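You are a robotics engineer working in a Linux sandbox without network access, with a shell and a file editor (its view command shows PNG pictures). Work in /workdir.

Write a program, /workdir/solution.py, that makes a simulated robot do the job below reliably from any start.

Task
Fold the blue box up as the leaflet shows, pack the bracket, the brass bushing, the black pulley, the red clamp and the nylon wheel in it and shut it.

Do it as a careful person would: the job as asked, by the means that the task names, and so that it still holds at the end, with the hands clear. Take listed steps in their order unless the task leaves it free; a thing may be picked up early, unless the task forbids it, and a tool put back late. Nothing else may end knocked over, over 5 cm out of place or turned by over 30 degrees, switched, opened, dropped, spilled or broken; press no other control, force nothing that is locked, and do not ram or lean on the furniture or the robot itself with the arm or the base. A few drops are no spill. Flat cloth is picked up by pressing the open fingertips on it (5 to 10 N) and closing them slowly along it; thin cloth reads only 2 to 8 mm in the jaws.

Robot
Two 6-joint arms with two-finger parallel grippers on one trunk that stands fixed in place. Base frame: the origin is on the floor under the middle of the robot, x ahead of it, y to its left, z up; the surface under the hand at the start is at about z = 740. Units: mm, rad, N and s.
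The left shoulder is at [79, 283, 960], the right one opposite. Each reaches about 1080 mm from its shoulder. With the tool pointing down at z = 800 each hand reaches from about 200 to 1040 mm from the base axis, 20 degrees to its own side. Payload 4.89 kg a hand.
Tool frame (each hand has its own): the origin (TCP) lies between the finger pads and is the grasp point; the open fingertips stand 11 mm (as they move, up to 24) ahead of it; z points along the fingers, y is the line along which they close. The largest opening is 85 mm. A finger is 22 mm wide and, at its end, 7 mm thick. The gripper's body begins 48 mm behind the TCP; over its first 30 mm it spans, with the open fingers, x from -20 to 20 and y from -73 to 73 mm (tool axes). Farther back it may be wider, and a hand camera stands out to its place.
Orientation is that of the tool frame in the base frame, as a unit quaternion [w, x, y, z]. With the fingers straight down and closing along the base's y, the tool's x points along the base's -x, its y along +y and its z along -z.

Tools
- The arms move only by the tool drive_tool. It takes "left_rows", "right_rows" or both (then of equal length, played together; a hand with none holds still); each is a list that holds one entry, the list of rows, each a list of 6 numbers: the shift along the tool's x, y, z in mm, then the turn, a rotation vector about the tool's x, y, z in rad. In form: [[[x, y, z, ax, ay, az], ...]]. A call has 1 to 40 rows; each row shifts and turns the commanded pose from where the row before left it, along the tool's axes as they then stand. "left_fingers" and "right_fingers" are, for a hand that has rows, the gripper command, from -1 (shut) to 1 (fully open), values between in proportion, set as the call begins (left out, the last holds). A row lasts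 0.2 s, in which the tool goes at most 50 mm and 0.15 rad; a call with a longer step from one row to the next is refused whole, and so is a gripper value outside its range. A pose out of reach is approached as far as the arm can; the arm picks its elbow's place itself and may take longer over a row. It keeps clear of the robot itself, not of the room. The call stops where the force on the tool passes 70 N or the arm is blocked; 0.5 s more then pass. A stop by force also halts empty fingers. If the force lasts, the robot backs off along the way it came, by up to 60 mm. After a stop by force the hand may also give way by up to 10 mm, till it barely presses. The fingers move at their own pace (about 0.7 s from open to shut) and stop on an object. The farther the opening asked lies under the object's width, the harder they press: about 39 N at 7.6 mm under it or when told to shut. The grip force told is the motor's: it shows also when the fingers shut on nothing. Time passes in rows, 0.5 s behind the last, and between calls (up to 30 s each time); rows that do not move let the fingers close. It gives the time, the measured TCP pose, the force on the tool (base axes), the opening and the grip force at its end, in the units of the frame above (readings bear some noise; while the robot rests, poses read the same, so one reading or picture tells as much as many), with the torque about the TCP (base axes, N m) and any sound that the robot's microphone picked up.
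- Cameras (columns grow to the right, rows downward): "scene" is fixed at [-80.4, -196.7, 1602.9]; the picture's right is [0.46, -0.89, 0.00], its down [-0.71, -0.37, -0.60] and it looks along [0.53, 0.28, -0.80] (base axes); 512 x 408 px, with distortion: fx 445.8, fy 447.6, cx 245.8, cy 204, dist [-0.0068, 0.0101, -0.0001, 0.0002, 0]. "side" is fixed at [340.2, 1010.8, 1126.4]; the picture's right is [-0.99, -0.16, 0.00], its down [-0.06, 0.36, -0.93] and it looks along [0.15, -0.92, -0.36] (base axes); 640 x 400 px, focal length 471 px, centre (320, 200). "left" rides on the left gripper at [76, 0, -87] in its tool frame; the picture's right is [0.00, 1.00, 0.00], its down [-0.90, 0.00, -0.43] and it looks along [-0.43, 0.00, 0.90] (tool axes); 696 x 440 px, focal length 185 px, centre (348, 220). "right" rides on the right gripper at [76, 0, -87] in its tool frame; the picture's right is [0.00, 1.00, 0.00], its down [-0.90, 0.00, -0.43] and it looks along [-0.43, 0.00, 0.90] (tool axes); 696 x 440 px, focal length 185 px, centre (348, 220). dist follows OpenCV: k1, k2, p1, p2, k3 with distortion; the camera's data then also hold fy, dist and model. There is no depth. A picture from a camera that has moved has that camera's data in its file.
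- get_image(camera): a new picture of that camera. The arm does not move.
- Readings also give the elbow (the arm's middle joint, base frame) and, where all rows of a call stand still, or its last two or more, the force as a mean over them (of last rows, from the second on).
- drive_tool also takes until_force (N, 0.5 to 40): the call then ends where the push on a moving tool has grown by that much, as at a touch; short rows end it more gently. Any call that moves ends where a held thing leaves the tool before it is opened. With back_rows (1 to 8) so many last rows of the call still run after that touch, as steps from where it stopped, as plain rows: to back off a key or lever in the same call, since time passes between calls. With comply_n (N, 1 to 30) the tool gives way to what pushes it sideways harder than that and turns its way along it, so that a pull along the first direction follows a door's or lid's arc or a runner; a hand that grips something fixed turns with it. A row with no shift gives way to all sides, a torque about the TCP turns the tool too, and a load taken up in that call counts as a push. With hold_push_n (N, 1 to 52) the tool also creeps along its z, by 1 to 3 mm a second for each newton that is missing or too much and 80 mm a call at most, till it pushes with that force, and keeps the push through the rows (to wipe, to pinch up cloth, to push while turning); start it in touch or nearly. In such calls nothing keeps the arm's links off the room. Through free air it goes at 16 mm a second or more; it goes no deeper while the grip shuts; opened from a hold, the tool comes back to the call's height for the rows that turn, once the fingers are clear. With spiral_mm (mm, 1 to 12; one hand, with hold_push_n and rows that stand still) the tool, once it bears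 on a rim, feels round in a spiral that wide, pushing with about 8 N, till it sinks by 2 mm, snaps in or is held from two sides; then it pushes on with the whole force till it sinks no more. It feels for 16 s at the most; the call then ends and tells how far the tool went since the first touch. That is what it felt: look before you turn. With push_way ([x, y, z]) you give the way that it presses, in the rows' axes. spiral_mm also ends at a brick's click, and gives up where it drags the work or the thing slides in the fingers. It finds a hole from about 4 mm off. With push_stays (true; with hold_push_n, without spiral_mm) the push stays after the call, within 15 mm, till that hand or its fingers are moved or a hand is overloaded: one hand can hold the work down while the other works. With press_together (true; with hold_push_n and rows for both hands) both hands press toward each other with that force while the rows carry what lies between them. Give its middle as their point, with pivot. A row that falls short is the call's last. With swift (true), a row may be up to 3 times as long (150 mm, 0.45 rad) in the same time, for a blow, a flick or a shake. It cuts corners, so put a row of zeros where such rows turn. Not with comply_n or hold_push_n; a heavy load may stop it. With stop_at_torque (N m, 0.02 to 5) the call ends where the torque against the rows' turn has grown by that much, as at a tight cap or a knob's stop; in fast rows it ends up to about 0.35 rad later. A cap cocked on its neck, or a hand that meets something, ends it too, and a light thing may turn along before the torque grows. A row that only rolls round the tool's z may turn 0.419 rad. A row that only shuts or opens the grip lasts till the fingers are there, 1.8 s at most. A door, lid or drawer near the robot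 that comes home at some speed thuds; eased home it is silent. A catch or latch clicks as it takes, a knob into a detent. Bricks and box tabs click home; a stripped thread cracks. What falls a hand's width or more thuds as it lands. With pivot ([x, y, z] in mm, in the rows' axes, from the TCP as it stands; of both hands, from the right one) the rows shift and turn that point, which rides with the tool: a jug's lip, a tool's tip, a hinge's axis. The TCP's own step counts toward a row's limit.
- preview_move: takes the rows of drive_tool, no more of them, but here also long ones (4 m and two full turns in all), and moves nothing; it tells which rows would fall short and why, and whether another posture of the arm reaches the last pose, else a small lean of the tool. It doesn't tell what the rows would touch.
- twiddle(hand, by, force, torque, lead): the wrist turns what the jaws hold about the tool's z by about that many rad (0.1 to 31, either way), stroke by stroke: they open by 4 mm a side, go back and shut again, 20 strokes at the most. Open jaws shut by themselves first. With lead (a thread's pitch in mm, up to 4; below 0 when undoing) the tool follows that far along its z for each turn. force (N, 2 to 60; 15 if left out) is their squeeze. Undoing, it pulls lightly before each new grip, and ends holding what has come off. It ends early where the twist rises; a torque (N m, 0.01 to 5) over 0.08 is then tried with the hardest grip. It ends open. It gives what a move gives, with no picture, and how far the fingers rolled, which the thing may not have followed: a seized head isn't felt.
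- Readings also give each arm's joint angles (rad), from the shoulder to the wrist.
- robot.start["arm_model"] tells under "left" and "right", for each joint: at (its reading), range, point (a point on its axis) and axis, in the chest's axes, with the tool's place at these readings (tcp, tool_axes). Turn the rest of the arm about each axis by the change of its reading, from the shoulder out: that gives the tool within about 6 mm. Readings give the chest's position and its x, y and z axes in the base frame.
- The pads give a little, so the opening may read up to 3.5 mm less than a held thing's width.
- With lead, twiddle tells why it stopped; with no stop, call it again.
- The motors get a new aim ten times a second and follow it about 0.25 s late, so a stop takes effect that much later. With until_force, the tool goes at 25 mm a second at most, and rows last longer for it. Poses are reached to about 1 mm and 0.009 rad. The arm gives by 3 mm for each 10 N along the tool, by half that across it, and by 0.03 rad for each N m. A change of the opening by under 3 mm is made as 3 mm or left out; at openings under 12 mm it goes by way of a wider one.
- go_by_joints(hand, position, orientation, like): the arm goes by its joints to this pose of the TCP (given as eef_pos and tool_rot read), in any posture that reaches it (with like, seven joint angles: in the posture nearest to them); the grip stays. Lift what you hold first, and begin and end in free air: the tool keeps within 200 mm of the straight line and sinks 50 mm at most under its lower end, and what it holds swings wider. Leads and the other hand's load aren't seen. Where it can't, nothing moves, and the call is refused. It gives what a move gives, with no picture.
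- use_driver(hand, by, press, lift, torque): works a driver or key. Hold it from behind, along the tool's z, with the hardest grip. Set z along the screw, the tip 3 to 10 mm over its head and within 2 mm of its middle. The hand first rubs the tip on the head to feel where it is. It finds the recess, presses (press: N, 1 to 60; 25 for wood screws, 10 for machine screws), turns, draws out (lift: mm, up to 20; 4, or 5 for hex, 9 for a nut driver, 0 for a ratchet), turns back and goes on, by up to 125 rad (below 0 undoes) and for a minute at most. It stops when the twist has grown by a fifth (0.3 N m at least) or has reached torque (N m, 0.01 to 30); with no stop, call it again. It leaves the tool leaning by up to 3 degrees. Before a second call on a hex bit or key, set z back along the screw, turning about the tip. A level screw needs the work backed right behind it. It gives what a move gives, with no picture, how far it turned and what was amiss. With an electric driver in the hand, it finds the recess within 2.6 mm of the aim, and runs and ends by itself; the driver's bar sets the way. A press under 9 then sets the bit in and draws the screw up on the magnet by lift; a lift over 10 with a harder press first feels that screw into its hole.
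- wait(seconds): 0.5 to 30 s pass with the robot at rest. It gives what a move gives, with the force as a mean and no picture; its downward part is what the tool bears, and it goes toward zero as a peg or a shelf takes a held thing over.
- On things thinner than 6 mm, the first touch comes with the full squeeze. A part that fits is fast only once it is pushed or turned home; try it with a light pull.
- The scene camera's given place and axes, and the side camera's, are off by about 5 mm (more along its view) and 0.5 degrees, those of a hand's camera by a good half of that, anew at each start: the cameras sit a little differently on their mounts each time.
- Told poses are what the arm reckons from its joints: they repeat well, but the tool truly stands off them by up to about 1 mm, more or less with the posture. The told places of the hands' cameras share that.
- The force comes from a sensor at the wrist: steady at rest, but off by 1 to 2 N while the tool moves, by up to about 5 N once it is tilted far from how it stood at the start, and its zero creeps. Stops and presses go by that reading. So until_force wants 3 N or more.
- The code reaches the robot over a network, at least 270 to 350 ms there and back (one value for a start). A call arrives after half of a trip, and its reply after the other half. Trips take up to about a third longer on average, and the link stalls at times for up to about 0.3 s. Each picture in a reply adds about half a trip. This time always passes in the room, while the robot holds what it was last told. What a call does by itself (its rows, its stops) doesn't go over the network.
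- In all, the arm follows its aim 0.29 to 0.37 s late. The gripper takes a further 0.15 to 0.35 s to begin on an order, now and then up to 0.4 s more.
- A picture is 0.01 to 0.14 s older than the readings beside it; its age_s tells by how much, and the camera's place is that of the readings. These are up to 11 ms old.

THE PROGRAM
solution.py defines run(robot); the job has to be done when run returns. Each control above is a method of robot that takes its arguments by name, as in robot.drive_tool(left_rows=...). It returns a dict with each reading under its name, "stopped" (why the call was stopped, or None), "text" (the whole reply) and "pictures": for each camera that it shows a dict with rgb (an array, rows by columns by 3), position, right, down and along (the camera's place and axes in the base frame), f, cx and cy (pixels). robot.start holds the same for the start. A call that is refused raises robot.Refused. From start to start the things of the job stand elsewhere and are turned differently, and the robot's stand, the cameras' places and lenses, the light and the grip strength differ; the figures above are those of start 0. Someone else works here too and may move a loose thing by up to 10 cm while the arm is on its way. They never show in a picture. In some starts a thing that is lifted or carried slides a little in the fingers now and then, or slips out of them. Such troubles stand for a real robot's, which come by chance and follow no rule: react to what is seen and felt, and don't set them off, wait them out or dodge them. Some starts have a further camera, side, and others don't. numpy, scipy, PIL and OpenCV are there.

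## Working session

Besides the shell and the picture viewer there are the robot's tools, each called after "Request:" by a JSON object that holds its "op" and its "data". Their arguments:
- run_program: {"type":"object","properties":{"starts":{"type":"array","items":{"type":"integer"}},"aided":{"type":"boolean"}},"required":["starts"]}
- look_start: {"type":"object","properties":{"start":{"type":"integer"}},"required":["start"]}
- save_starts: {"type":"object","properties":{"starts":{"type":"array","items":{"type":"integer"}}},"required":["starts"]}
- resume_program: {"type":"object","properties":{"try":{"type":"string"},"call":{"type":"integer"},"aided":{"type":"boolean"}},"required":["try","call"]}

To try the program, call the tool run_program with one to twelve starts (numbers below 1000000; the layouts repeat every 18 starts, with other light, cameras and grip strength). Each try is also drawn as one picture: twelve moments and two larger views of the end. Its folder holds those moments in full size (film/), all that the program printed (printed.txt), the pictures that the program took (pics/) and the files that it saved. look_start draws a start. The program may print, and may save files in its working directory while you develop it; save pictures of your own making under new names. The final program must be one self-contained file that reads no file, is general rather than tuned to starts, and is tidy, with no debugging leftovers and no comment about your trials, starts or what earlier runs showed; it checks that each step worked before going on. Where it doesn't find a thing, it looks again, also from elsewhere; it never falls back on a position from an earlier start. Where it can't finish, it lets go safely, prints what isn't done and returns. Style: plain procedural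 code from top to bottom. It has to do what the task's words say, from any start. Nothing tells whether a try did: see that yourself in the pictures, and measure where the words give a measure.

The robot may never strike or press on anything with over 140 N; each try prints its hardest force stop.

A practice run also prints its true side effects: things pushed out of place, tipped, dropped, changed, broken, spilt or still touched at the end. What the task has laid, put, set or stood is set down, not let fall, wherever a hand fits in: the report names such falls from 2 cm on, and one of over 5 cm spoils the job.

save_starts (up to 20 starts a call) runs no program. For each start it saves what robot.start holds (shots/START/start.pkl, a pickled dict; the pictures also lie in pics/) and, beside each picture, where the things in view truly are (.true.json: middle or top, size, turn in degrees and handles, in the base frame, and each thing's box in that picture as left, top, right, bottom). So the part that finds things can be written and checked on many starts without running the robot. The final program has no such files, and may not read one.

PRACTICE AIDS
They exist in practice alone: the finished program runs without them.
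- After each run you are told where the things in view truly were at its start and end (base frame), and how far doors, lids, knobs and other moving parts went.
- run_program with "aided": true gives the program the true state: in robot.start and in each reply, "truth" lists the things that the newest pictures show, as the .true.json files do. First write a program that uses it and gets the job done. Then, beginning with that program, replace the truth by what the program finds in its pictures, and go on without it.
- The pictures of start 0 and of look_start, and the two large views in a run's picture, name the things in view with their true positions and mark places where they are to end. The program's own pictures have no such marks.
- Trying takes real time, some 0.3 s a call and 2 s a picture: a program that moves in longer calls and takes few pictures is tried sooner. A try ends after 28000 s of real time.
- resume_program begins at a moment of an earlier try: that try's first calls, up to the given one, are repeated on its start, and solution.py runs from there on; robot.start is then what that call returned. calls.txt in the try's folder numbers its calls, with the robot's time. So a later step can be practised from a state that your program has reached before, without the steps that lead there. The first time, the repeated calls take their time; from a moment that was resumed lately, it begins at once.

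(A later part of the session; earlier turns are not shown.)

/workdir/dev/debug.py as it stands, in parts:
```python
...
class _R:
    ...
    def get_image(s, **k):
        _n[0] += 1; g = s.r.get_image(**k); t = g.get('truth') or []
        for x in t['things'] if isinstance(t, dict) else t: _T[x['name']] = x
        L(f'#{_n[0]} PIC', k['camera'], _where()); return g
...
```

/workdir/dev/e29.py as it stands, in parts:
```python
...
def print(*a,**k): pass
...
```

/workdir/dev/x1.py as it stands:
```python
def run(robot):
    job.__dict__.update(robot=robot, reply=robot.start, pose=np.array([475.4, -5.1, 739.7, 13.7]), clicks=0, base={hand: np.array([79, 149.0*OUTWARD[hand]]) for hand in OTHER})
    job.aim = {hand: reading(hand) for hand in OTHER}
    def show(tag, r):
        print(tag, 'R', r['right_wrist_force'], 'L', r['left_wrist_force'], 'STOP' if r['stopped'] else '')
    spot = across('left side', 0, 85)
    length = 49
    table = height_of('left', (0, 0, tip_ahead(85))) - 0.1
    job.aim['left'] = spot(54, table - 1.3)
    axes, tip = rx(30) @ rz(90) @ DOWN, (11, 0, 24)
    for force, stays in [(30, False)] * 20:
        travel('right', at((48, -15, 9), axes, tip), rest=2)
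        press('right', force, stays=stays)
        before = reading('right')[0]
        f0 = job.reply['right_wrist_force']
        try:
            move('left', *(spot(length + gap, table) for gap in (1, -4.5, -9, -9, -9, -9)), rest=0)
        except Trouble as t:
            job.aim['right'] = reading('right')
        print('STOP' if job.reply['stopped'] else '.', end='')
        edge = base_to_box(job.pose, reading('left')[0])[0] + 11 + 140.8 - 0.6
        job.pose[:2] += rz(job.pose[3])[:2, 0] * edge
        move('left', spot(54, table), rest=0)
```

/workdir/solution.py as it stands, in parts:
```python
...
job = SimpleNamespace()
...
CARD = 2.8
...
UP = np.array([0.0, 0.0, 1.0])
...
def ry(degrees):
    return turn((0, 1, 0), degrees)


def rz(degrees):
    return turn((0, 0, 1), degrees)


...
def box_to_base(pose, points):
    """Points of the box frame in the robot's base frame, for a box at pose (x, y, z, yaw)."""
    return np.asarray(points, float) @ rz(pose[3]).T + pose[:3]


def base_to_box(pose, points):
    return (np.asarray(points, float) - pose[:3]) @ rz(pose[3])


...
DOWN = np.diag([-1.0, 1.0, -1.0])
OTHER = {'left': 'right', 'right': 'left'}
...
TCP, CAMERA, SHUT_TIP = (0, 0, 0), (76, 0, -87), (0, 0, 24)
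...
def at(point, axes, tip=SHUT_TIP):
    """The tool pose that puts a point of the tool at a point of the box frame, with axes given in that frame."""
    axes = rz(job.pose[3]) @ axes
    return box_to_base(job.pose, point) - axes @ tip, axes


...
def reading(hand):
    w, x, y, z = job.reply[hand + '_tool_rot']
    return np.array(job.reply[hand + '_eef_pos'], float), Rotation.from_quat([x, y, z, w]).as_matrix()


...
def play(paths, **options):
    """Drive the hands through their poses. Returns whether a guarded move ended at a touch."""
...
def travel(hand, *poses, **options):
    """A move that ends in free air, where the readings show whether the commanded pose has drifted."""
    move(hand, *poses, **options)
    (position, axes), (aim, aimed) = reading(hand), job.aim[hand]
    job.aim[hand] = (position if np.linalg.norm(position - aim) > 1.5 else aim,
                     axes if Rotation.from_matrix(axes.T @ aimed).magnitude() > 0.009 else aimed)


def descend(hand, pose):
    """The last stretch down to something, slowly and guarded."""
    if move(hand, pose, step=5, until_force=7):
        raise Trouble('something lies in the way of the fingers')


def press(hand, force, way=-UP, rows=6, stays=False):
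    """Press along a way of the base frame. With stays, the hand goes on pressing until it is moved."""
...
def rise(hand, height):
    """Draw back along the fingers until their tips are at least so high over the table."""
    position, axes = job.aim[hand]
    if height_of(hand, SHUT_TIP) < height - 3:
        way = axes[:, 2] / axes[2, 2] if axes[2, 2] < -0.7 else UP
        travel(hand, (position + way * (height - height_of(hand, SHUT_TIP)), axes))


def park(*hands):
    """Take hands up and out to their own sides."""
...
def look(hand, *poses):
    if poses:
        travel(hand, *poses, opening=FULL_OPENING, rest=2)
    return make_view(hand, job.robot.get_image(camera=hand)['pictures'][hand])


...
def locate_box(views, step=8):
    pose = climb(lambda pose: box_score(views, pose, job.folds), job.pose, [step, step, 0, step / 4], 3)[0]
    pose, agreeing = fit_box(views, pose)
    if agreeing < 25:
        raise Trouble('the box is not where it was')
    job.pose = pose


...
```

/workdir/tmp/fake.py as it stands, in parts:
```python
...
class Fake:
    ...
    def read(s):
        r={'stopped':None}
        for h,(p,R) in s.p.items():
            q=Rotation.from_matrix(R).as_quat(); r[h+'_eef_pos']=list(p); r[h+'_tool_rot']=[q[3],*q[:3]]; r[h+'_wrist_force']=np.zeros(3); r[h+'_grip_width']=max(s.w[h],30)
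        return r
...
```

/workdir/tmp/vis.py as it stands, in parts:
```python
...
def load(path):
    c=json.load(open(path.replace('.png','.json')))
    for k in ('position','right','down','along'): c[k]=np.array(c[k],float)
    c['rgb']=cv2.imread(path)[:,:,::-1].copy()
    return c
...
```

Request:
{"op": "resume_program", "data": {"try": "038_start1", "call": 143}}

```text
start 1: the program ran to its end; ended at 462 s after 80 calls; force stops 7, the hardest at 70 N; side effects: parts box is still touched; picture: runs/043_start1/film.png
truly, at the start (base frame, mm): blue box middle [433.0, 171.0, 741.0], turned 1.0 degrees; bracket middle [318.0, -206.0, 749.0], turned 0.0 degrees; blue box inside top [433.0, 172.0, 743.0], turned 1.0 degrees; brass bushing middle [360.0, -72.0, 750.0], turned 18.0 degrees; black pulley middle [378.0, -138.0, 749.0], turned 129.0 degrees; red clamp middle [445.0, -87.0, 749.0], turned -112.0 degrees; nylon wheel middle [485.0, -194.0, 750.0], turned 177.0 degrees; box leaflet middle [723.0, 253.0, 873.0], turned -78.0 degrees; blue box right side middle [549.0, 173.0, 741.0], turned to 0.0 degrees (shut 90.0, open 0.0); blue box right front ear middle [551.0, 60.0, 741.0], turned to -0.0 degrees (shut 90.0, open 0.0); blue box front wall middle [435.0, 59.0, 741.0], turned to -0.0 degrees (shut 90.0, open 0.0); blue box right back ear middle [547.0, 283.0, 741.0], turned to 0.0 degrees (shut 90.0, open 0.0); blue box wall top middle [435.0, 32.0, 741.0], turned to -0.0 degrees (shut 90.0, open 0.0); blue box inner wall middle [436.0, 4.0, 741.0], turned to 0.0 degrees (shut 90.0, open 0.0); green work shirt middle [535.0, -544.0, 781.0], its own corners (two of the hem, then the upper outer ends) [[399.0, -500.0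, 742.0], [535.0, -526.0, 741.0], [449.0, -620.0, 743.0], [465.0, -465.0, 741.0]], the middle of its top edge [674.0, -553.0, 749.0], 13% lying open; blue box back wall middle [431.0, 282.0, 741.0], turned to -0.0 degrees (shut 90.0, open 0.0)
truly, at the end (base frame, mm): blue box middle [540.0, 10.0, 741.0], turned 13.0 degrees; bracket middle [318.0, -206.0, 749.0], turned 0.0 degrees; blue box inside top [539.0, 12.0, 743.0], turned 13.0 degrees; brass bushing middle [257.0, -68.0, 750.0], turned 23.0 degrees; black pulley middle [285.0, -132.0, 749.0], turned 130.0 degrees; red clamp middle [377.0, -264.0, 749.0], turned 180.0 degrees; nylon wheel middle [447.0, -277.0, 750.0], turned 177.0 degrees; blue box left side middle [427.0, -17.0, 741.0], turned to 0.0 degrees (shut 90.0, open 0.0); blue box right side middle [653.0, 37.0, 742.0], turned to 0.7 degrees (shut 90.0, open 0.0); blue box front wall middle [565.0, -98.0, 742.0], turned to 0.0 degrees (shut 90.0, open 0.0); blue box left back ear middle [401.0, 91.0, 742.0], turned to 1.3 degrees (shut 90.0, open 0.0); blue box left front ear middle [453.0, -126.0, 742.0], turned to 0.1 degrees (shut 90.0, open 0.0); blue box right front ear middle [678.0, -72.0, 742.0], turned to 0.2 degrees (shut 90.0, open 0.0); blue box wall top middle [572.0, -125.0, 742.0], turned to -0.0 degrees (shut 90.0, open 0.0); blue box back wall middle [514.0, 119.0, 741.0], turned to 0.1 degrees (shut 90.0, open 0.0); blue box right back ear middle [627.0, 145.0, 742.0], turned to 0.7 degrees (shut 90.0, open 0.0)
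truly, parts that move: blue box right side turns from 90 (shut) to 0 (open) degrees: 0 at the start, 0 to 0.7 on the way, 0.7 at the end; blue box right front ear turns from 90 (shut) to 0 (open) degrees: -0 at the start, -0 to 0.2 on the way, 0.2 at the end; blue box front wall turns from 90 (shut) to 0 (open) degrees: -0 at the start, -0 to 0.1 on the way, 0 at the end; blue box right back ear turns from 90 (shut) to 0 (open) degrees: 0 at the start, 0 to 0.7 on the way, 0.7 at the end; blue box wall top turns from 90 (shut) to 0 (open) degrees: -0 at the start, -0 to -0 on the way, -0 at the end; blue box inner wall turns from 90 (shut) to 0 (open) degrees: 0 at the start, 0 to 0 on the way, 0 at the end; blue box back wall turns from 90 (shut) to 0 (open) degrees: -0 at the start, -0 to 0.1 on the way, 0.1 at the end; blue box left side turns from 90 (shut) to 0 (open) degrees: 0.3 at the start, 0 to 0.3 on the way, 0 at the end
STOP.STOP..STOP..STOP.STOPSTOPSTOP.......
```

```bash
cd /workdir; python - <<'EOF'
s=open('dev/x1.py').read()
s=s.replace("for gap in (1, -4.5, -9, -9, -9, -9)","for gap in (1, -1.5, -4, -6, -7.5, -9, -9, -9)")
open('dev/x2.py','w').write(s)
EOF
cat src/*.py dev/x2.py > solution.py
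```

```text
(no output)
```

Request:
{"op": "resume_program", "data": {"try": "038_start1", "call": 143}}

```text
start 1: the program ran to its end; ended at 475 s after 80 calls; force stops 0; side effects: parts box is still touched; picture: runs/044_start1/film.png
truly, at the start (base frame, mm): blue box middle [433.0, 171.0, 741.0], turned 1.0 degrees; bracket middle [318.0, -206.0, 749.0], turned 0.0 degrees; blue box inside top [433.0, 172.0, 743.0], turned 1.0 degrees; brass bushing middle [360.0, -72.0, 750.0], turned 18.0 degrees; black pulley middle [378.0, -138.0, 749.0], turned 129.0 degrees; red clamp middle [445.0, -87.0, 749.0], turned -112.0 degrees; nylon wheel middle [485.0, -194.0, 750.0], turned 177.0 degrees; box leaflet middle [723.0, 253.0, 873.0], turned -78.0 degrees; blue box right side middle [549.0, 173.0, 741.0], turned to 0.0 degrees (shut 90.0, open 0.0); blue box right front ear middle [551.0, 60.0, 741.0], turned to -0.0 degrees (shut 90.0, open 0.0); blue box front wall middle [435.0, 59.0, 741.0], turned to -0.0 degrees (shut 90.0, open 0.0); blue box right back ear middle [547.0, 283.0, 741.0], turned to 0.0 degrees (shut 90.0, open 0.0); blue box wall top middle [435.0, 32.0, 741.0], turned to -0.0 degrees (shut 90.0, open 0.0); blue box inner wall middle [436.0, 4.0, 741.0], turned to 0.0 degrees (shut 90.0, open 0.0); green work shirt middle [535.0, -544.0, 781.0], its own corners (two of the hem, then the upper outer ends) [[399.0, -500.0, 742.0], [535.0, -526.0, 741.0], [449.0, -620.0, 743.0], [465.0, -465.0, 741.0]], the middle of its top edge [674.0, -553.0, 749.0], 13% lying open; blue box back wall middle [431.0, 282.0, 741.0], turned to -0.0 degrees (shut 90.0, open 0.0)
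truly, at the end (base frame, mm): blue box middle [545.0, 9.0, 741.0], turned 13.0 degrees; bracket middle [318.0, -206.0, 749.0], turned 0.0 degrees; blue box inside top [545.0, 11.0, 743.0], turned 13.0 degrees; brass bushing middle [257.0, -68.0, 750.0], turned 23.0 degrees; black pulley middle [285.0, -132.0, 749.0], turned 130.0 degrees; red clamp middle [377.0, -264.0, 749.0], turned 180.0 degrees; nylon wheel middle [447.0, -277.0, 750.0], turned 177.0 degrees; blue box left side middle [432.0, -17.0, 742.0], turned to 0.0 degrees (shut 90.0, open 0.0); blue box right side middle [658.0, 35.0, 742.0], turned to 0.3 degrees (shut 90.0, open 0.0); blue box front wall middle [570.0, -99.0, 742.0], turned to 0.1 degrees (shut 90.0, open 0.0); blue box left back ear middle [407.0, 90.0, 742.0], turned to 0.2 degrees (shut 90.0, open 0.0); blue box right front ear middle [683.0, -74.0, 742.0], turned to 0.0 degrees (shut 90.0, open 0.0); blue box left front ear middle [457.0, -127.0, 742.0], turned to 0.0 degrees (shut 90.0, open 0.0); blue box wall top middle [576.0, -127.0, 742.0], turned to -0.0 degrees (shut 90.0, open 0.0); blue box back wall middle [520.0, 117.0, 741.0], turned to 0.1 degrees (shut 90.0, open 0.0); blue box right back ear middle [633.0, 143.0, 742.0], turned to 0.2 degrees (shut 90.0, open 0.0)
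truly, parts that move: blue box right side turns from 90 (shut) to 0 (open) degrees: 0 at the start, 0 to 0.3 on the way, 0.3 at the end; blue box right front ear turns from 90 (shut) to 0 (open) degrees: -0 at the start, -0 to -0 on the way, 0 at the end; blue box front wall turns from 90 (shut) to 0 (open) degrees: -0 at the start, -0 to 0.1 on the way, 0.1 at the end; blue box right back ear turns from 90 (shut) to 0 (open) degrees: 0 at the start, 0 to 0.2 on the way, 0.2 at the end; blue box wall top turns from 90 (shut) to 0 (open) degrees: -0 at the start, -0 to -0 on the way, -0 at the end; blue box inner wall turns from 90 (shut) to 0 (open) degrees: 0 at the start, 0 to 0 on the way, 0 at the end; blue box back wall turns from 90 (shut) to 0 (open) degrees: -0 at the start, -0 to 0.1 on the way, 0.1 at the end; blue box left side turns from 90 (shut) to 0 (open) degrees: 0.3 at the start, -0 to 0.3 on the way, 0 at the end
....................
```

```bash
cd /workdir; grep -n "slide_box" runs/038_start14/log.txt | grep  "==\|slide_box [LR]" | cut -c1-200 | head -50; cat > dev/x3.py <<'EOF'

import pickle
def run(robot):
    job.__dict__.update(pickle.load(open('/workdir/runs/038_start1/job.pkl','rb')))
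    job.__dict__.update(robot=robot, reply=robot.start, pose=np.array([475.4, -5.1, 739.7, 13.7]), folds={}, locked=set())
    job.aim = {hand: reading(hand) for hand in OTHER}
    np.set_printoptions(precision=2, suppress=True)
    sign = 1
    for force, step, ry_, lean in [(10, 4, -20, 0), (25, 12, -20, 0), (25, 4, -20, 0), (4, 8, -20, 0), (10, 8, -120, 0), (10, 8, -120, 15)]:
        fingers = {'left': (np.array([0, 240, CARD]), ry(15) @ DOWN, (-11, 0, 24)),
               'right': (np.array([0, ry_, CARD]), ry(lean) @ DOWN, (-11 if lean else 0, 0, 24))}
        for hand, (point, axes, tip) in fingers.items():
            travel(hand, at(point + 150 * UP, axes, tip), at(point + 30 * UP, axes, tip), opening=0)
            descend(hand, at(point + 6 * UP, axes, tip))
            press(hand, force)
        delta = np.array([0, 60, 0, -10]) * sign
        sign = -sign
        paths = {hand: [] for hand in fingers}
        for pose in np.linspace(job.pose, job.pose + delta, 60 // step + 1)[1:]:
            for hand, (position, axes) in job.aim.items():
                paths[hand].append((box_to_base(pose, base_to_box(job.pose, position)), rz(pose[3] - job.pose[3]) @ axes))
        old = job.pose.copy()
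        try: play(paths)
        except Trouble as t: print(t)
        f = job.reply['left_wrist_force'], job.reply['right_wrist_force']
        job.pose = job.pose + delta * 0.8
        rise('left', 40); rise('right', 40); park('right')
        locate_box([look('left', at((56, 100, 260), DOWN, TCP))], step=24)
        print(force, step, ry_, lean, delta, job.pose - old, f)
EOF
cat src/*.py dev/x3.py > solution.py
```

```text
33:#31 71s make_room>slide_box L [ 30.  239.1  36.1] F [ 0.1 -0.5 -1.5] w 0.0   
36:#34 80s make_room>slide_box R [  0.4 -19.7  33.2] F [-0.1  0.3 -0.1] w 0.0   
39:#37 90s make_room>slide_box L [188.9 165.4   5.4] F [-4.7  4.9 12.3] w 0.0   
40:#37 90s make_room>slide_box R [ 11.2 -26.8   2.8] F [1.7 0.5 8.2] w 0.0   
47:== slide_box goal [520. 176. 743.  -6.] [516.  178.6 739.5  12.8] err [-3.   1.6 -0.2] true 
49:#45 107s make_room>slide_box L [-10.5 239.3  35.2] F [ 0.7  0.5 -0.8] w 0.0   
52:#48 116s make_room>slide_box R [  0.4 -20.1  32.4] F [ 0.   0.9 -0.1] w 0.0   
55:#51 124s make_room>slide_box L [ 70.  227.6   5.4] F [-5.2  3.1 11.5] w 0.0   
56:#51 124s make_room>slide_box R [ -1.2 -21.7   3. ] F [1.1 0.7 8.9] w 0.0   
63:== slide_box goal [520. 176. 743.  -6.] [522.4 179.3 739.5   6.9] err [-2.6  2.3 -0.1] true 
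65:#59 141s make_room>slide_box L [ -9.2 240.1  35.9] F [ 1.1  0.1 -0.9] w 0.0   
68:#62 150s make_room>slide_box R [  1.3 -20.2  33.5] F [-0.4  1.2  0.4] w 0.0   
71:#65 157s make_room>slide_box L [ 39.8 233.4   5.6] F [-5.2  2.1 10.6] w 0.0   
72:#65 157s make_room>slide_box R [ -5.2 -22.7   2.9] F [2.6 0.7 7.8] w 0.0   
79:== slide_box goal [520. 176. 743.  -6.] [524.4 178.  739.5   2.8] err [-2.6  2.  -0.2] true 
81:#73 174s make_room>slide_box L [ -9.7 239.6  34.8] F [ 1.5  0.2 -1.5] w 0.0   
84:#76 183s make_room>slide_box R [  1.4 -20.5  31.9] F [-0.8  0.7  0.3] w 0.0   
87:#79 190s make_room>slide_box L [ 21.1 237.6   5.6] F [-5.4  2.7 11. ] w 0.0   
88:#79 190s make_room>slide_box R [ -5.8 -21.1   2.9] F [ 1.8 -1.4  9.8] w 0.0   
95:== slide_box goal [520. 176. 743.  -6.] [524.8 177.5 739.4   0. ] err [-2.2  1.5  0. ] true 
112:#101 242s make_room>slide_box L [-10.  240.5  35.4] F [ 1.3  0.6 -1.3] w 0.0   
115:#104 251s make_room>slide_box R [ -2.8 -21.2  29.4] F [-0.  -0.3  0.1] w 0.0   
118:#107 258s make_room>slide_box L [  8.  237.9   5.4] F [-5.   2.2 10. ] w 0.0   
119:#107 258s make_room>slide_box R [ -5.8 -22.5   2.7] F [3.4 0.1 8.6] w 0.0   
126:== slide_box goal [520. 176. 743.  -6.] [523.5 176.1 739.6  -2.3] err [-3.5  2.1 -0.3] true 
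128:#115 275s make_room>slide_box L [-10.2 240.   35.6] F [ 1.3  0.8 -1.4] w 0.0   
131:#118 284s make_room>slide_box R [ -0.2 -19.1  35.3] F [0.2 0.2 0.6] w 0.0   
134:#121 290s make_room>slide_box L [  0.2 240.7   5.5] F [-5.4  1.7 10.3] w 0.0   
135:#121 290s make_room>slide_box R [ -3.1 -19.6   2.7] F [ 3.5 -0.3  9.6] w 0.0   
142:== slide_box goal [520. 176. 743.  -6.] [523.3 176.1 739.5  -3.5] err [-2.7  1.1 -0.5] true 
144:#129 307s make_room>slide_box L [-10.1 240.1  35.4] F [ 1.2  0.8 -0.9] w 0.0   
147:#132 317s make_room>slide_box R [  1.2 -19.4  35.4] F [-0.2  0.5  0. ] w 0.0   
150:#135 323s make_room>slide_box L [ -4.1 240.6   5.5] F [-5.6  0.2  9.7] w 0.0   
151:#135 323s make_room>slide_box R [ -2.  -19.9   2.8] F [ 4.2 -0.5  9.5] w 0.0   
158:== slide_box goal [520. 176. 743.  -6.] [522.6 176.  739.5  -4.3] err [-2.4  1.  -0.3] true 
205:#186 445s make_room>slide_box L [-10.9 240.4  36. ] F [ 1.   0.8 -1. ] w 0.0   
208:#189 454s make_room>slide_box R [  1.  -20.9  32.6] F [-0.4  0.3  0.8] w 0.0   
211:#192 460s make_room>slide_box L [-10.3 240.8   5.6] F [-0.1  4.6  9.4] w 0.0   
212:#192 460s make_room>slide_box R [ -6.2 -21.9   3.1] F [4.2 1.  7.4] w 0.0   
219:== slide_box goal [520. 176. 743.  -6.] [527.5 175.6 739.4  -4.4] err [-1.5  0.6 -0.4] true 
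221:#200 477s make_room>slide_box L [-10.4 240.6  35.3] F [ 1.4  0.7 -1.2] w 0.0   
224:#203 486s make_room>slide_box R [  0.3 -21.3  30.9] F [-0.7 -0.1  0.3] w 0.0   
227:#206 492s make_room>slide_box L [-10.7 241.3   5.6] F [-0.2  3.1  6.9] w 0.0   
228:#206 492s make_room>slide_box R [ -6.3 -19.2   3.2] F [4.2 0.5 7.7] w 0.0   
235:== slide_box goal [520. 176. 743.  -6.] [526.  175.3 739.3  -4.6] err [-1.   1.3  0.4] true 
237:#214 509s make_room>slide_box L [-11.1 239.6  36. ] F [ 1.5  0.1 -1.2] w 0.0   
240:#217 518s make_room>slide_box R [ -2.9 -18.8  35.6] F [-0.1  0.5  0.9] w 0.0   
243:#220 524s make_room>slide_box L [-10.8 240.1   5.4] F [ 1.1 -0.2  7.4] w 0.0   
244:#220 524s make_room>slide_box R [ -3.7 -19.7   3. ] F [ 5.  -0.5  9.7] w 0.0   
251:== slide_box goal [520. 176. 743.  -6.] [525.6 175.3 739.5  -4.7] err [-1.4  1.3  0.3] true 
```

Request:
{"op": "resume_program", "data": {"try": "038_start1", "call": 117}}

```text
start 1: the program ran to its end; ended at 439 s after 78 calls; force stops 0; side effects: none; picture: runs/045_start1/film.png
truly, at the start (base frame, mm): blue box middle [433.0, 171.0, 741.0], turned 1.0 degrees; bracket middle [318.0, -206.0, 749.0], turned 0.0 degrees; blue box inside top [433.0, 172.0, 743.0], turned 1.0 degrees; brass bushing middle [360.0, -72.0, 750.0], turned 18.0 degrees; black pulley middle [378.0, -138.0, 749.0], turned 129.0 degrees; red clamp middle [445.0, -87.0, 749.0], turned -112.0 degrees; nylon wheel middle [485.0, -194.0, 750.0], turned 177.0 degrees; box leaflet middle [723.0, 253.0, 873.0], turned -78.0 degrees; blue box right side middle [549.0, 173.0, 741.0], turned to 0.0 degrees (shut 90.0, open 0.0); blue box right front ear middle [551.0, 60.0, 741.0], turned to -0.0 degrees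 (shut 90.0, open 0.0); blue box front wall middle [435.0, 59.0, 741.0], turned to -0.0 degrees (shut 90.0, open 0.0); blue box right back ear middle [547.0, 283.0, 741.0], turned to 0.0 degrees (shut 90.0, open 0.0); blue box wall top middle [435.0, 32.0, 741.0], turned to -0.0 degrees (shut 90.0, open 0.0); blue box inner wall middle [436.0, 4.0, 741.0], turned to 0.0 degrees (shut 90.0, open 0.0); green work shirt middle [535.0, -544.0, 781.0], its own corners (two of the hem, then the upper outer ends) [[399.0, -500.0, 742.0], [535.0, -526.0, 741.0], [449.0, -620.0, 743.0], [465.0, -465.0, 741.0]], the middle of its top edge [674.0, -553.0, 749.0], 13% lying open; blue box back wall middle [431.0, 282.0, 741.0], turned to -0.0 degrees (shut 90.0, open 0.0)
truly, at the end (base frame, mm): blue box middle [494.0, 5.0, 742.0], turned 12.0 degrees; bracket middle [318.0, -206.0, 749.0], turned 0.0 degrees; blue box inside top [493.0, 7.0, 743.0], turned 12.0 degrees; brass bushing middle [257.0, -68.0, 750.0], turned 23.0 degrees; black pulley middle [285.0, -132.0, 749.0], turned 130.0 degrees; red clamp middle [377.0, -264.0, 749.0], turned 180.0 degrees; nylon wheel middle [447.0, -277.0, 750.0], turned 177.0 degrees; blue box back wall middle [471.0, 114.0, 742.0], turned to -0.0 degrees (shut 90.0, open 0.0); blue box right back ear middle [584.0, 137.0, 742.0], turned to 0.3 degrees (shut 90.0, open 0.0); blue box right side middle [607.0, 29.0, 742.0], turned to 0.4 degrees (shut 90.0, open 0.0); blue box lid middle [449.0, 218.0, 741.0], turned to 0.0 degrees (shut 90.0, open 0.0); blue box right lid wing middle [552.0, 242.0, 742.0], turned to 0.7 degrees (shut 90.0, open 0.0); box leaflet middle [723.0, 253.0, 873.0], turned -78.0 degrees; green work shirt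 middle [535.0, -544.0, 781.0], its own corners (two of the hem, then the upper outer ends) [[399.0, -500.0, 742.0], [535.0, -526.0, 741.0], [449.0, -620.0, 743.0], [465.0, -465.0, 741.0]], the middle of its top edge [674.0, -553.0, 749.0], 13% lying open; blue box left back ear middle [357.0, 90.0, 742.0], turned to 0.4 degrees (shut 90.0, open 0.0); blue box left side middle [380.0, -19.0, 742.0], turned to 0.3 degrees (shut 90.0, open 0.0)
truly, parts that move: blue box right side turns from 90 (shut) to 0 (open) degrees: 0 at the start, 0 to 0.4 on the way, 0.4 at the end; blue box right front ear turns from 90 (shut) to 0 (open) degrees: -0 at the start, -0 to 0.2 on the way, 0.2 at the end; blue box front wall turns from 90 (shut) to 0 (open) degrees: -0 at the start, -0.1 to 0.1 on the way, -0.1 at the end; blue box right back ear turns from 90 (shut) to 0 (open) degrees: 0 at the start, 0 to 0.3 on the way, 0.3 at the end; blue box wall top turns from 90 (shut) to 0 (open) degrees: -0 at the start, -0 to 0.4 on the way, 0.4 at the end; blue box inner wall turns from 90 (shut) to 0 (open) degrees: 0 at the start, 0 to 0 on the way, -0 at the end; blue box back wall turns from 90 (shut) to 0 (open) degrees: -0 at the start, -0.2 to 0.1 on the way, -0 at the end; blue box lid flap turns from 90 (shut) to 0 (open) degrees: 0 at the start, 0 to 0.6 on the way, 0.6 at the end
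10 4 -20 0 [  0  60   0 -10] [ 7.31 44.65 -0.   -5.58] ([-3.0, -5.4, 9.5], [-1.1, -4.5, 12.5])
25 12 -20 0 [  0 -60   0  10] [  0.58 -41.05  -0.     4.82] ([5.1, 9.1, 20.5], [-3.2, 7.1, 23.1])
25 4 -20 0 [  0  60   0 -10] [ 8.19 45.51 -0.   -5.84] ([-5.9, -9.7, 22.0], [-0.3, -9.7, 25.0])
4 8 -20 0 [  0 -60   0  10] [ -0.58 -39.03  -0.     4.6 ] ([1.5, 2.3, 4.5], [-2.4, 2.2, 10.8])
10 8 -120 0 [  0  60   0 -10] [ 2.11 44.46 -0.   -6.67] ([-3.6, -2.8, 9.8], [1.2, -4.5, 10.1])
10 8 -120 15 [  0 -60   0  10] [  0.2  -43.86  -0.     6.6 ] ([4.2, 3.1, 9.8], [-0.2, 5.2, 8.4])
```

```bash
cd /workdir; ls tmp | head -80; ls tmp/*leaf* runs/*/*leaf* 2>/dev/null
```

```text
a.png
b.png
cal.pkl
data.py
fake.py
goals.pkl
kin.py
map0.png
map1.png
maps.pkl
maps.py
o1.py
o10.png
o6.png
ov0.png
ov1.png
ov2.png
overview.py
res.npy
sheet.py
t1.py
t2.py
t3.py
t4.py
t5.py
t6.py
t7.py
vis.py
```

```bash
cd /workdir; ls runs/038_start14/pics | head -20; ls shots | head -30; python - <<'EOF'
from PIL import Image
import glob
f=sorted(glob.glob('runs/038_start14/pics/*left.png'))
print(f[:8])
im=Image.open('start0/pics/000_left.png'); print(im.size)
EOF
```

```text
000_left.json
000_left.png
000_right.json
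000_right.png
000_scene.json
000_scene.png
000_side.json
000_side.png
008_left.json
008_left.png
010_left.json
010_left.png
013_left.json
013_left.png
017_right.json
017_right.png
019_right.json
019_right.png
022_right.json
022_right.png
0
1
10
11
12
13
14
15
16
17
2
3
4
5
6
7
8
9
['runs/038_start14/pics/000_left.png', 'runs/038_start14/pics/008_left.png', 'runs/038_start14/pics/010_left.png', 'runs/038_start14/pics/013_left.png', 'runs/038_start14/pics/056_left.png', 'runs/038_start14/pics/075_left.png', 'runs/038_start14/pics/093_left.png', 'runs/038_start14/pics/110_left.png']
(696, 440)
```

View /workdir/start0/pics/000_scene.png

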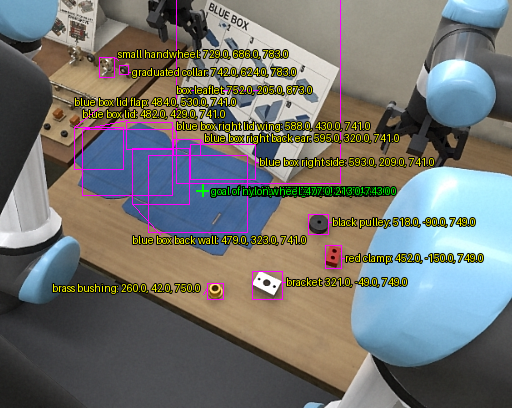

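```bash
cd /workdir; ls runs | head -12; ls runs/001*/ runs/001*/pics runs/002*/pics | head -60; head -30 dev/e1.py; ls pics | head
```

```text
002_start0
003_start1
004_start1
005_start1
006_start1
007_start1
008_start1
009_start1
010_start7
011_start7
012_start1
013_start1
runs/002_start0/pics:
000_left.json
000_left.png
000_right.json
000_right.png
000_scene.json
000_scene.png
000_side.json
000_side.png
003_left.json
003_left.png
006_left.json
006_left.png
008_left.json
008_left.png
010_left.json
010_left.png
013_left.json
013_left.png
015_left.json
015_left.png
018_left.json
018_left.png
020_left.json
020_left.png
023_left.json
023_left.png
025_left.json
025_left.png
027_left.json
027_left.png
def run(robot):
    init(robot); setbox(); print(S.box)
    RH=rx(30)@rz(90)@DOWN      # right hand leans to -y
    RL=rx(0)@rz(90)@DOWN
    go('right',[([30,-60,150],RH)],fingers=-1)
    go('left',[([-170,0,200],RL)],fingers=-1)
    go('left',[([-170,20,10],RL)])
    go('left',[([-170,20,-10],RL)],step=2,until_force=3,tag='touch')
    z0=tipb('left')[2]
    go('left',[([-170,20,z0+5],RL)])
    go('left',[([-170,20,z0+5],RL)])
    go('right',[([30,-40,20],RH)])
    go('right',[([30,-40,-10],RH)],step=2,until_force=15,tag='hold')
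    pic('side','scene')
    go('left',[([-155,20,z0+1],RL)])
    go('left',[([-135,20,z0+1],RL)],step=1,until_force=4,tag='edge')
    t=tipb('left'); pic('left')
    r=-t[0]-91.5-7
    print('r',r)
    for a in (5,10,20,30,45,60,75,90):
        A=np.radians(a)
        x=-91.5-7-(r-1)*np.cos(A); z=z0+1+r*np.sin(A)*(1 if a<25 else 0.8)
        go('left',[([x,20,z],RL)],step=2,tag=f'a{a}')
        print('   right',fb('right'))
        pic('side')
    go('left',[([-160,20,z],RL)],step=10)
    pic('side')
    robot.wait(seconds=10)
    pic('side')
    for x in (-85,-75,-65):ls: cannot access 'runs/001*/': No such file or directory
ls: cannot access 'runs/001*/pics': No such file or directory
```

```bash
cd /workdir; python - <<'EOF'
import json,glob,numpy as np,cv2,pickle
# find the hand pictures that look most squarely at the leaflet
best=[]
for f in glob.glob('shots/*/pics/*.true.json'):
    t=json.load(open(f))
    th=t['things'] if isinstance(t,dict) else t
    for x in th:
        if x['name']=='box leaflet':
            b=[v for k,v in x.items() if isinstance(v,list) and len(v)==4 and k not in('size',)]
            if b: b=b[0]; best.append(((b[2]-b[0])*(b[3]-b[1]),f,b))
best.sort(reverse=True)
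for b in best[:8]: print(b)
EOF
```

```text
(123228, 'shots/15/pics/000_left.true.json', [193, 188, 682, 440])
(120396, 'shots/0/pics/000_left.true.json', [0, 114, 381, 430])
(77080, 'shots/17/pics/000_left.true.json', [0, 178, 328, 413])
(71154, 'shots/9/pics/000_left.true.json', [57, 170, 411, 371])
(67233, 'shots/10/pics/000_left.true.json', [286, 215, 593, 434])
(65142, 'shots/1/pics/000_left.true.json', [293, 194, 622, 392])
(62208, 'shots/8/pics/000_right.true.json', [408, 224, 696, 440])
(60060, 'shots/0/pics/000_right.true.json', [436, 199, 696, 430])
```

```bash
cd /workdir; cat src/*.py > solution.py; cat >> solution.py <<'EOF'

def run(robot):
    job.__dict__.update(robot=robot, reply=robot.start, pose=np.array([0,0,740.,0]), clicks=0, trim={h: np.zeros(7) for h in OTHER}, base={hand: np.array(robot.start['arm_model'][hand]['point'][0][:2]) for hand in OTHER})
    job.aim = {hand: reading(hand) for hand in OTHER}
    park('right')
    travel('left', (np.array([520, 300, 1050.]), DOWN))
    for k, (y, z) in enumerate([(255, 960)]):
        axes = rz(12) @ ry(-40) @ DOWN
        travel('left', (np.array([560, y - 35, z]) - axes @ CAMERA, axes), rest=3)
        robot.get_image(camera='left')
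EOF
```

```text
(no output)
```

Request:
{"op": "run_program", "data": {"starts": [1], "aided": true}}

```text
start 1: the program ran to its end; ended at 8 s after 4 calls; force stops 0; side effects: none; picture: runs/046_start1/film.png
truly, at the start (base frame, mm): blue box middle [433.0, 171.0, 741.0], turned 1.0 degrees; bracket middle [318.0, -206.0, 749.0], turned 0.0 degrees; blue box inside top [433.0, 172.0, 743.0], turned 1.0 degrees; brass bushing middle [360.0, -72.0, 750.0], turned 18.0 degrees; black pulley middle [378.0, -138.0, 749.0], turned 129.0 degrees; red clamp middle [445.0, -87.0, 749.0], turned -112.0 degrees; nylon wheel middle [485.0, -194.0, 750.0], turned 177.0 degrees; box leaflet middle [723.0, 253.0, 873.0], turned -78.0 degrees; blue box right side middle [549.0, 173.0, 741.0], turned to 0.0 degrees (shut 90.0, open 0.0); blue box right front ear middle [551.0, 60.0, 741.0], turned to -0.0 degrees (shut 90.0, open 0.0); blue box front wall middle [435.0, 59.0, 741.0], turned to -0.0 degrees (shut 90.0, open 0.0); blue box right back ear middle [547.0, 283.0, 741.0], turned to 0.0 degrees (shut 90.0, open 0.0); blue box wall top middle [435.0, 32.0, 741.0], turned to -0.0 degrees (shut 90.0, open 0.0); blue box inner wall middle [436.0, 4.0, 741.0], turned to 0.0 degrees (shut 90.0, open 0.0); green work shirt middle [535.0, -544.0, 781.0], its own corners (two of the hem, then the upper outer ends) [[399.0, -500.0, 742.0], [535.0, -526.0, 741.0], [449.0, -620.0, 743.0], [465.0, -465.0, 741.0]], the middle of its top edge [674.0, -553.0, 749.0], 13% lying open; blue box back wall middle [431.0, 282.0, 741.0], turned to -0.0 degrees (shut 90.0, open 0.0)
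truly, at the end (base frame, mm): blue box middle [433.0, 171.0, 741.0], turned 1.0 degrees; bracket middle [318.0, -206.0, 749.0], turned 0.0 degrees; blue box inside top [433.0, 172.0, 743.0], turned 1.0 degrees; brass bushing middle [360.0, -72.0, 750.0], turned 18.0 degrees; black pulley middle [378.0, -138.0, 749.0], turned 129.0 degrees; red clamp middle [445.0, -87.0, 749.0], turned -112.0 degrees; nylon wheel middle [485.0, -194.0, 750.0], turned 177.0 degrees; box leaflet middle [723.0, 253.0, 873.0], turned -78.0 degrees; blue box right back ear middle [547.0, 283.0, 741.0], turned to 0.0 degrees (shut 90.0, open 0.0); blue box right side middle [549.0, 173.0, 741.0], turned to 0.0 degrees (shut 90.0, open 0.0); blue box right lid wing middle [536.0, 393.0, 741.0], turned to 0.0 degrees (shut 90.0, open 0.0); blue box right front ear middle [551.0, 60.0, 741.0], turned to -0.0 degrees (shut 90.0, open 0.0); green work shirt middle [535.0, -544.0, 781.0], its own corners (two of the hem, then the upper outer ends) [[399.0, -500.0, 742.0], [535.0, -526.0, 741.0], [449.0, -620.0, 743.0], [465.0, -465.0, 741.0]], the middle of its top edge [674.0, -553.0, 749.0], 13% lying open; blue box back wall middle [431.0, 282.0, 741.0], turned to -0.0 degrees (shut 90.0, open 0.0); blue box lid middle [430.0, 388.0, 741.0], turned to 0.0 degrees (shut 90.0, open 0.0); blue box front wall middle [435.0, 59.0, 741.0], turned to -0.0 degrees (shut 90.0, open 0.0)
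truly, parts that move: blue box right side turns from 90 (shut) to 0 (open) degrees: 0 at the start, 0 to 0 on the way, 0 at the end; blue box right front ear turns from 90 (shut) to 0 (open) degrees: -0 at the start, -0 to -0 on the way, -0 at the end; blue box front wall turns from 90 (shut) to 0 (open) degrees: -0 at the start, -0 to -0 on the way, -0 at the end; blue box right back ear turns from 90 (shut) to 0 (open) degrees: 0 at the start, 0 to 0 on the way, 0 at the end; blue box wall top turns from 90 (shut) to 0 (open) degrees: -0 at the start, -0 to -0 on the way, -0 at the end; blue box inner wall turns from 90 (shut) to 0 (open) degrees: 0 at the start, 0 to 0 on the way, 0 at the end; blue box back wall turns from 90 (shut) to 0 (open) degrees: -0 at the start, -0 to -0 on the way, -0 at the end; blue box right lid wing turns from 90 (shut) to 0 (open) degrees: 0 at the start, 0 to 0 on the way, 0 at the end
```

```bash
cd /workdir; ls runs/046_start1/pics; python - <<'EOF'
from PIL import Image
import glob
f=sorted(glob.glob('runs/046_start1/pics/*left.png'))[-1]
im=Image.open(f).rotate(180); im.resize((1740,1100),Image.LANCZOS).crop((300,100,1500,1000)).save('tmp/leaflet.png')
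EOF
```

```text
000_left.json
000_left.png
000_right.json
000_right.png
000_scene.json
000_scene.png
000_side.json
000_side.png
005_left.json
005_left.png
```

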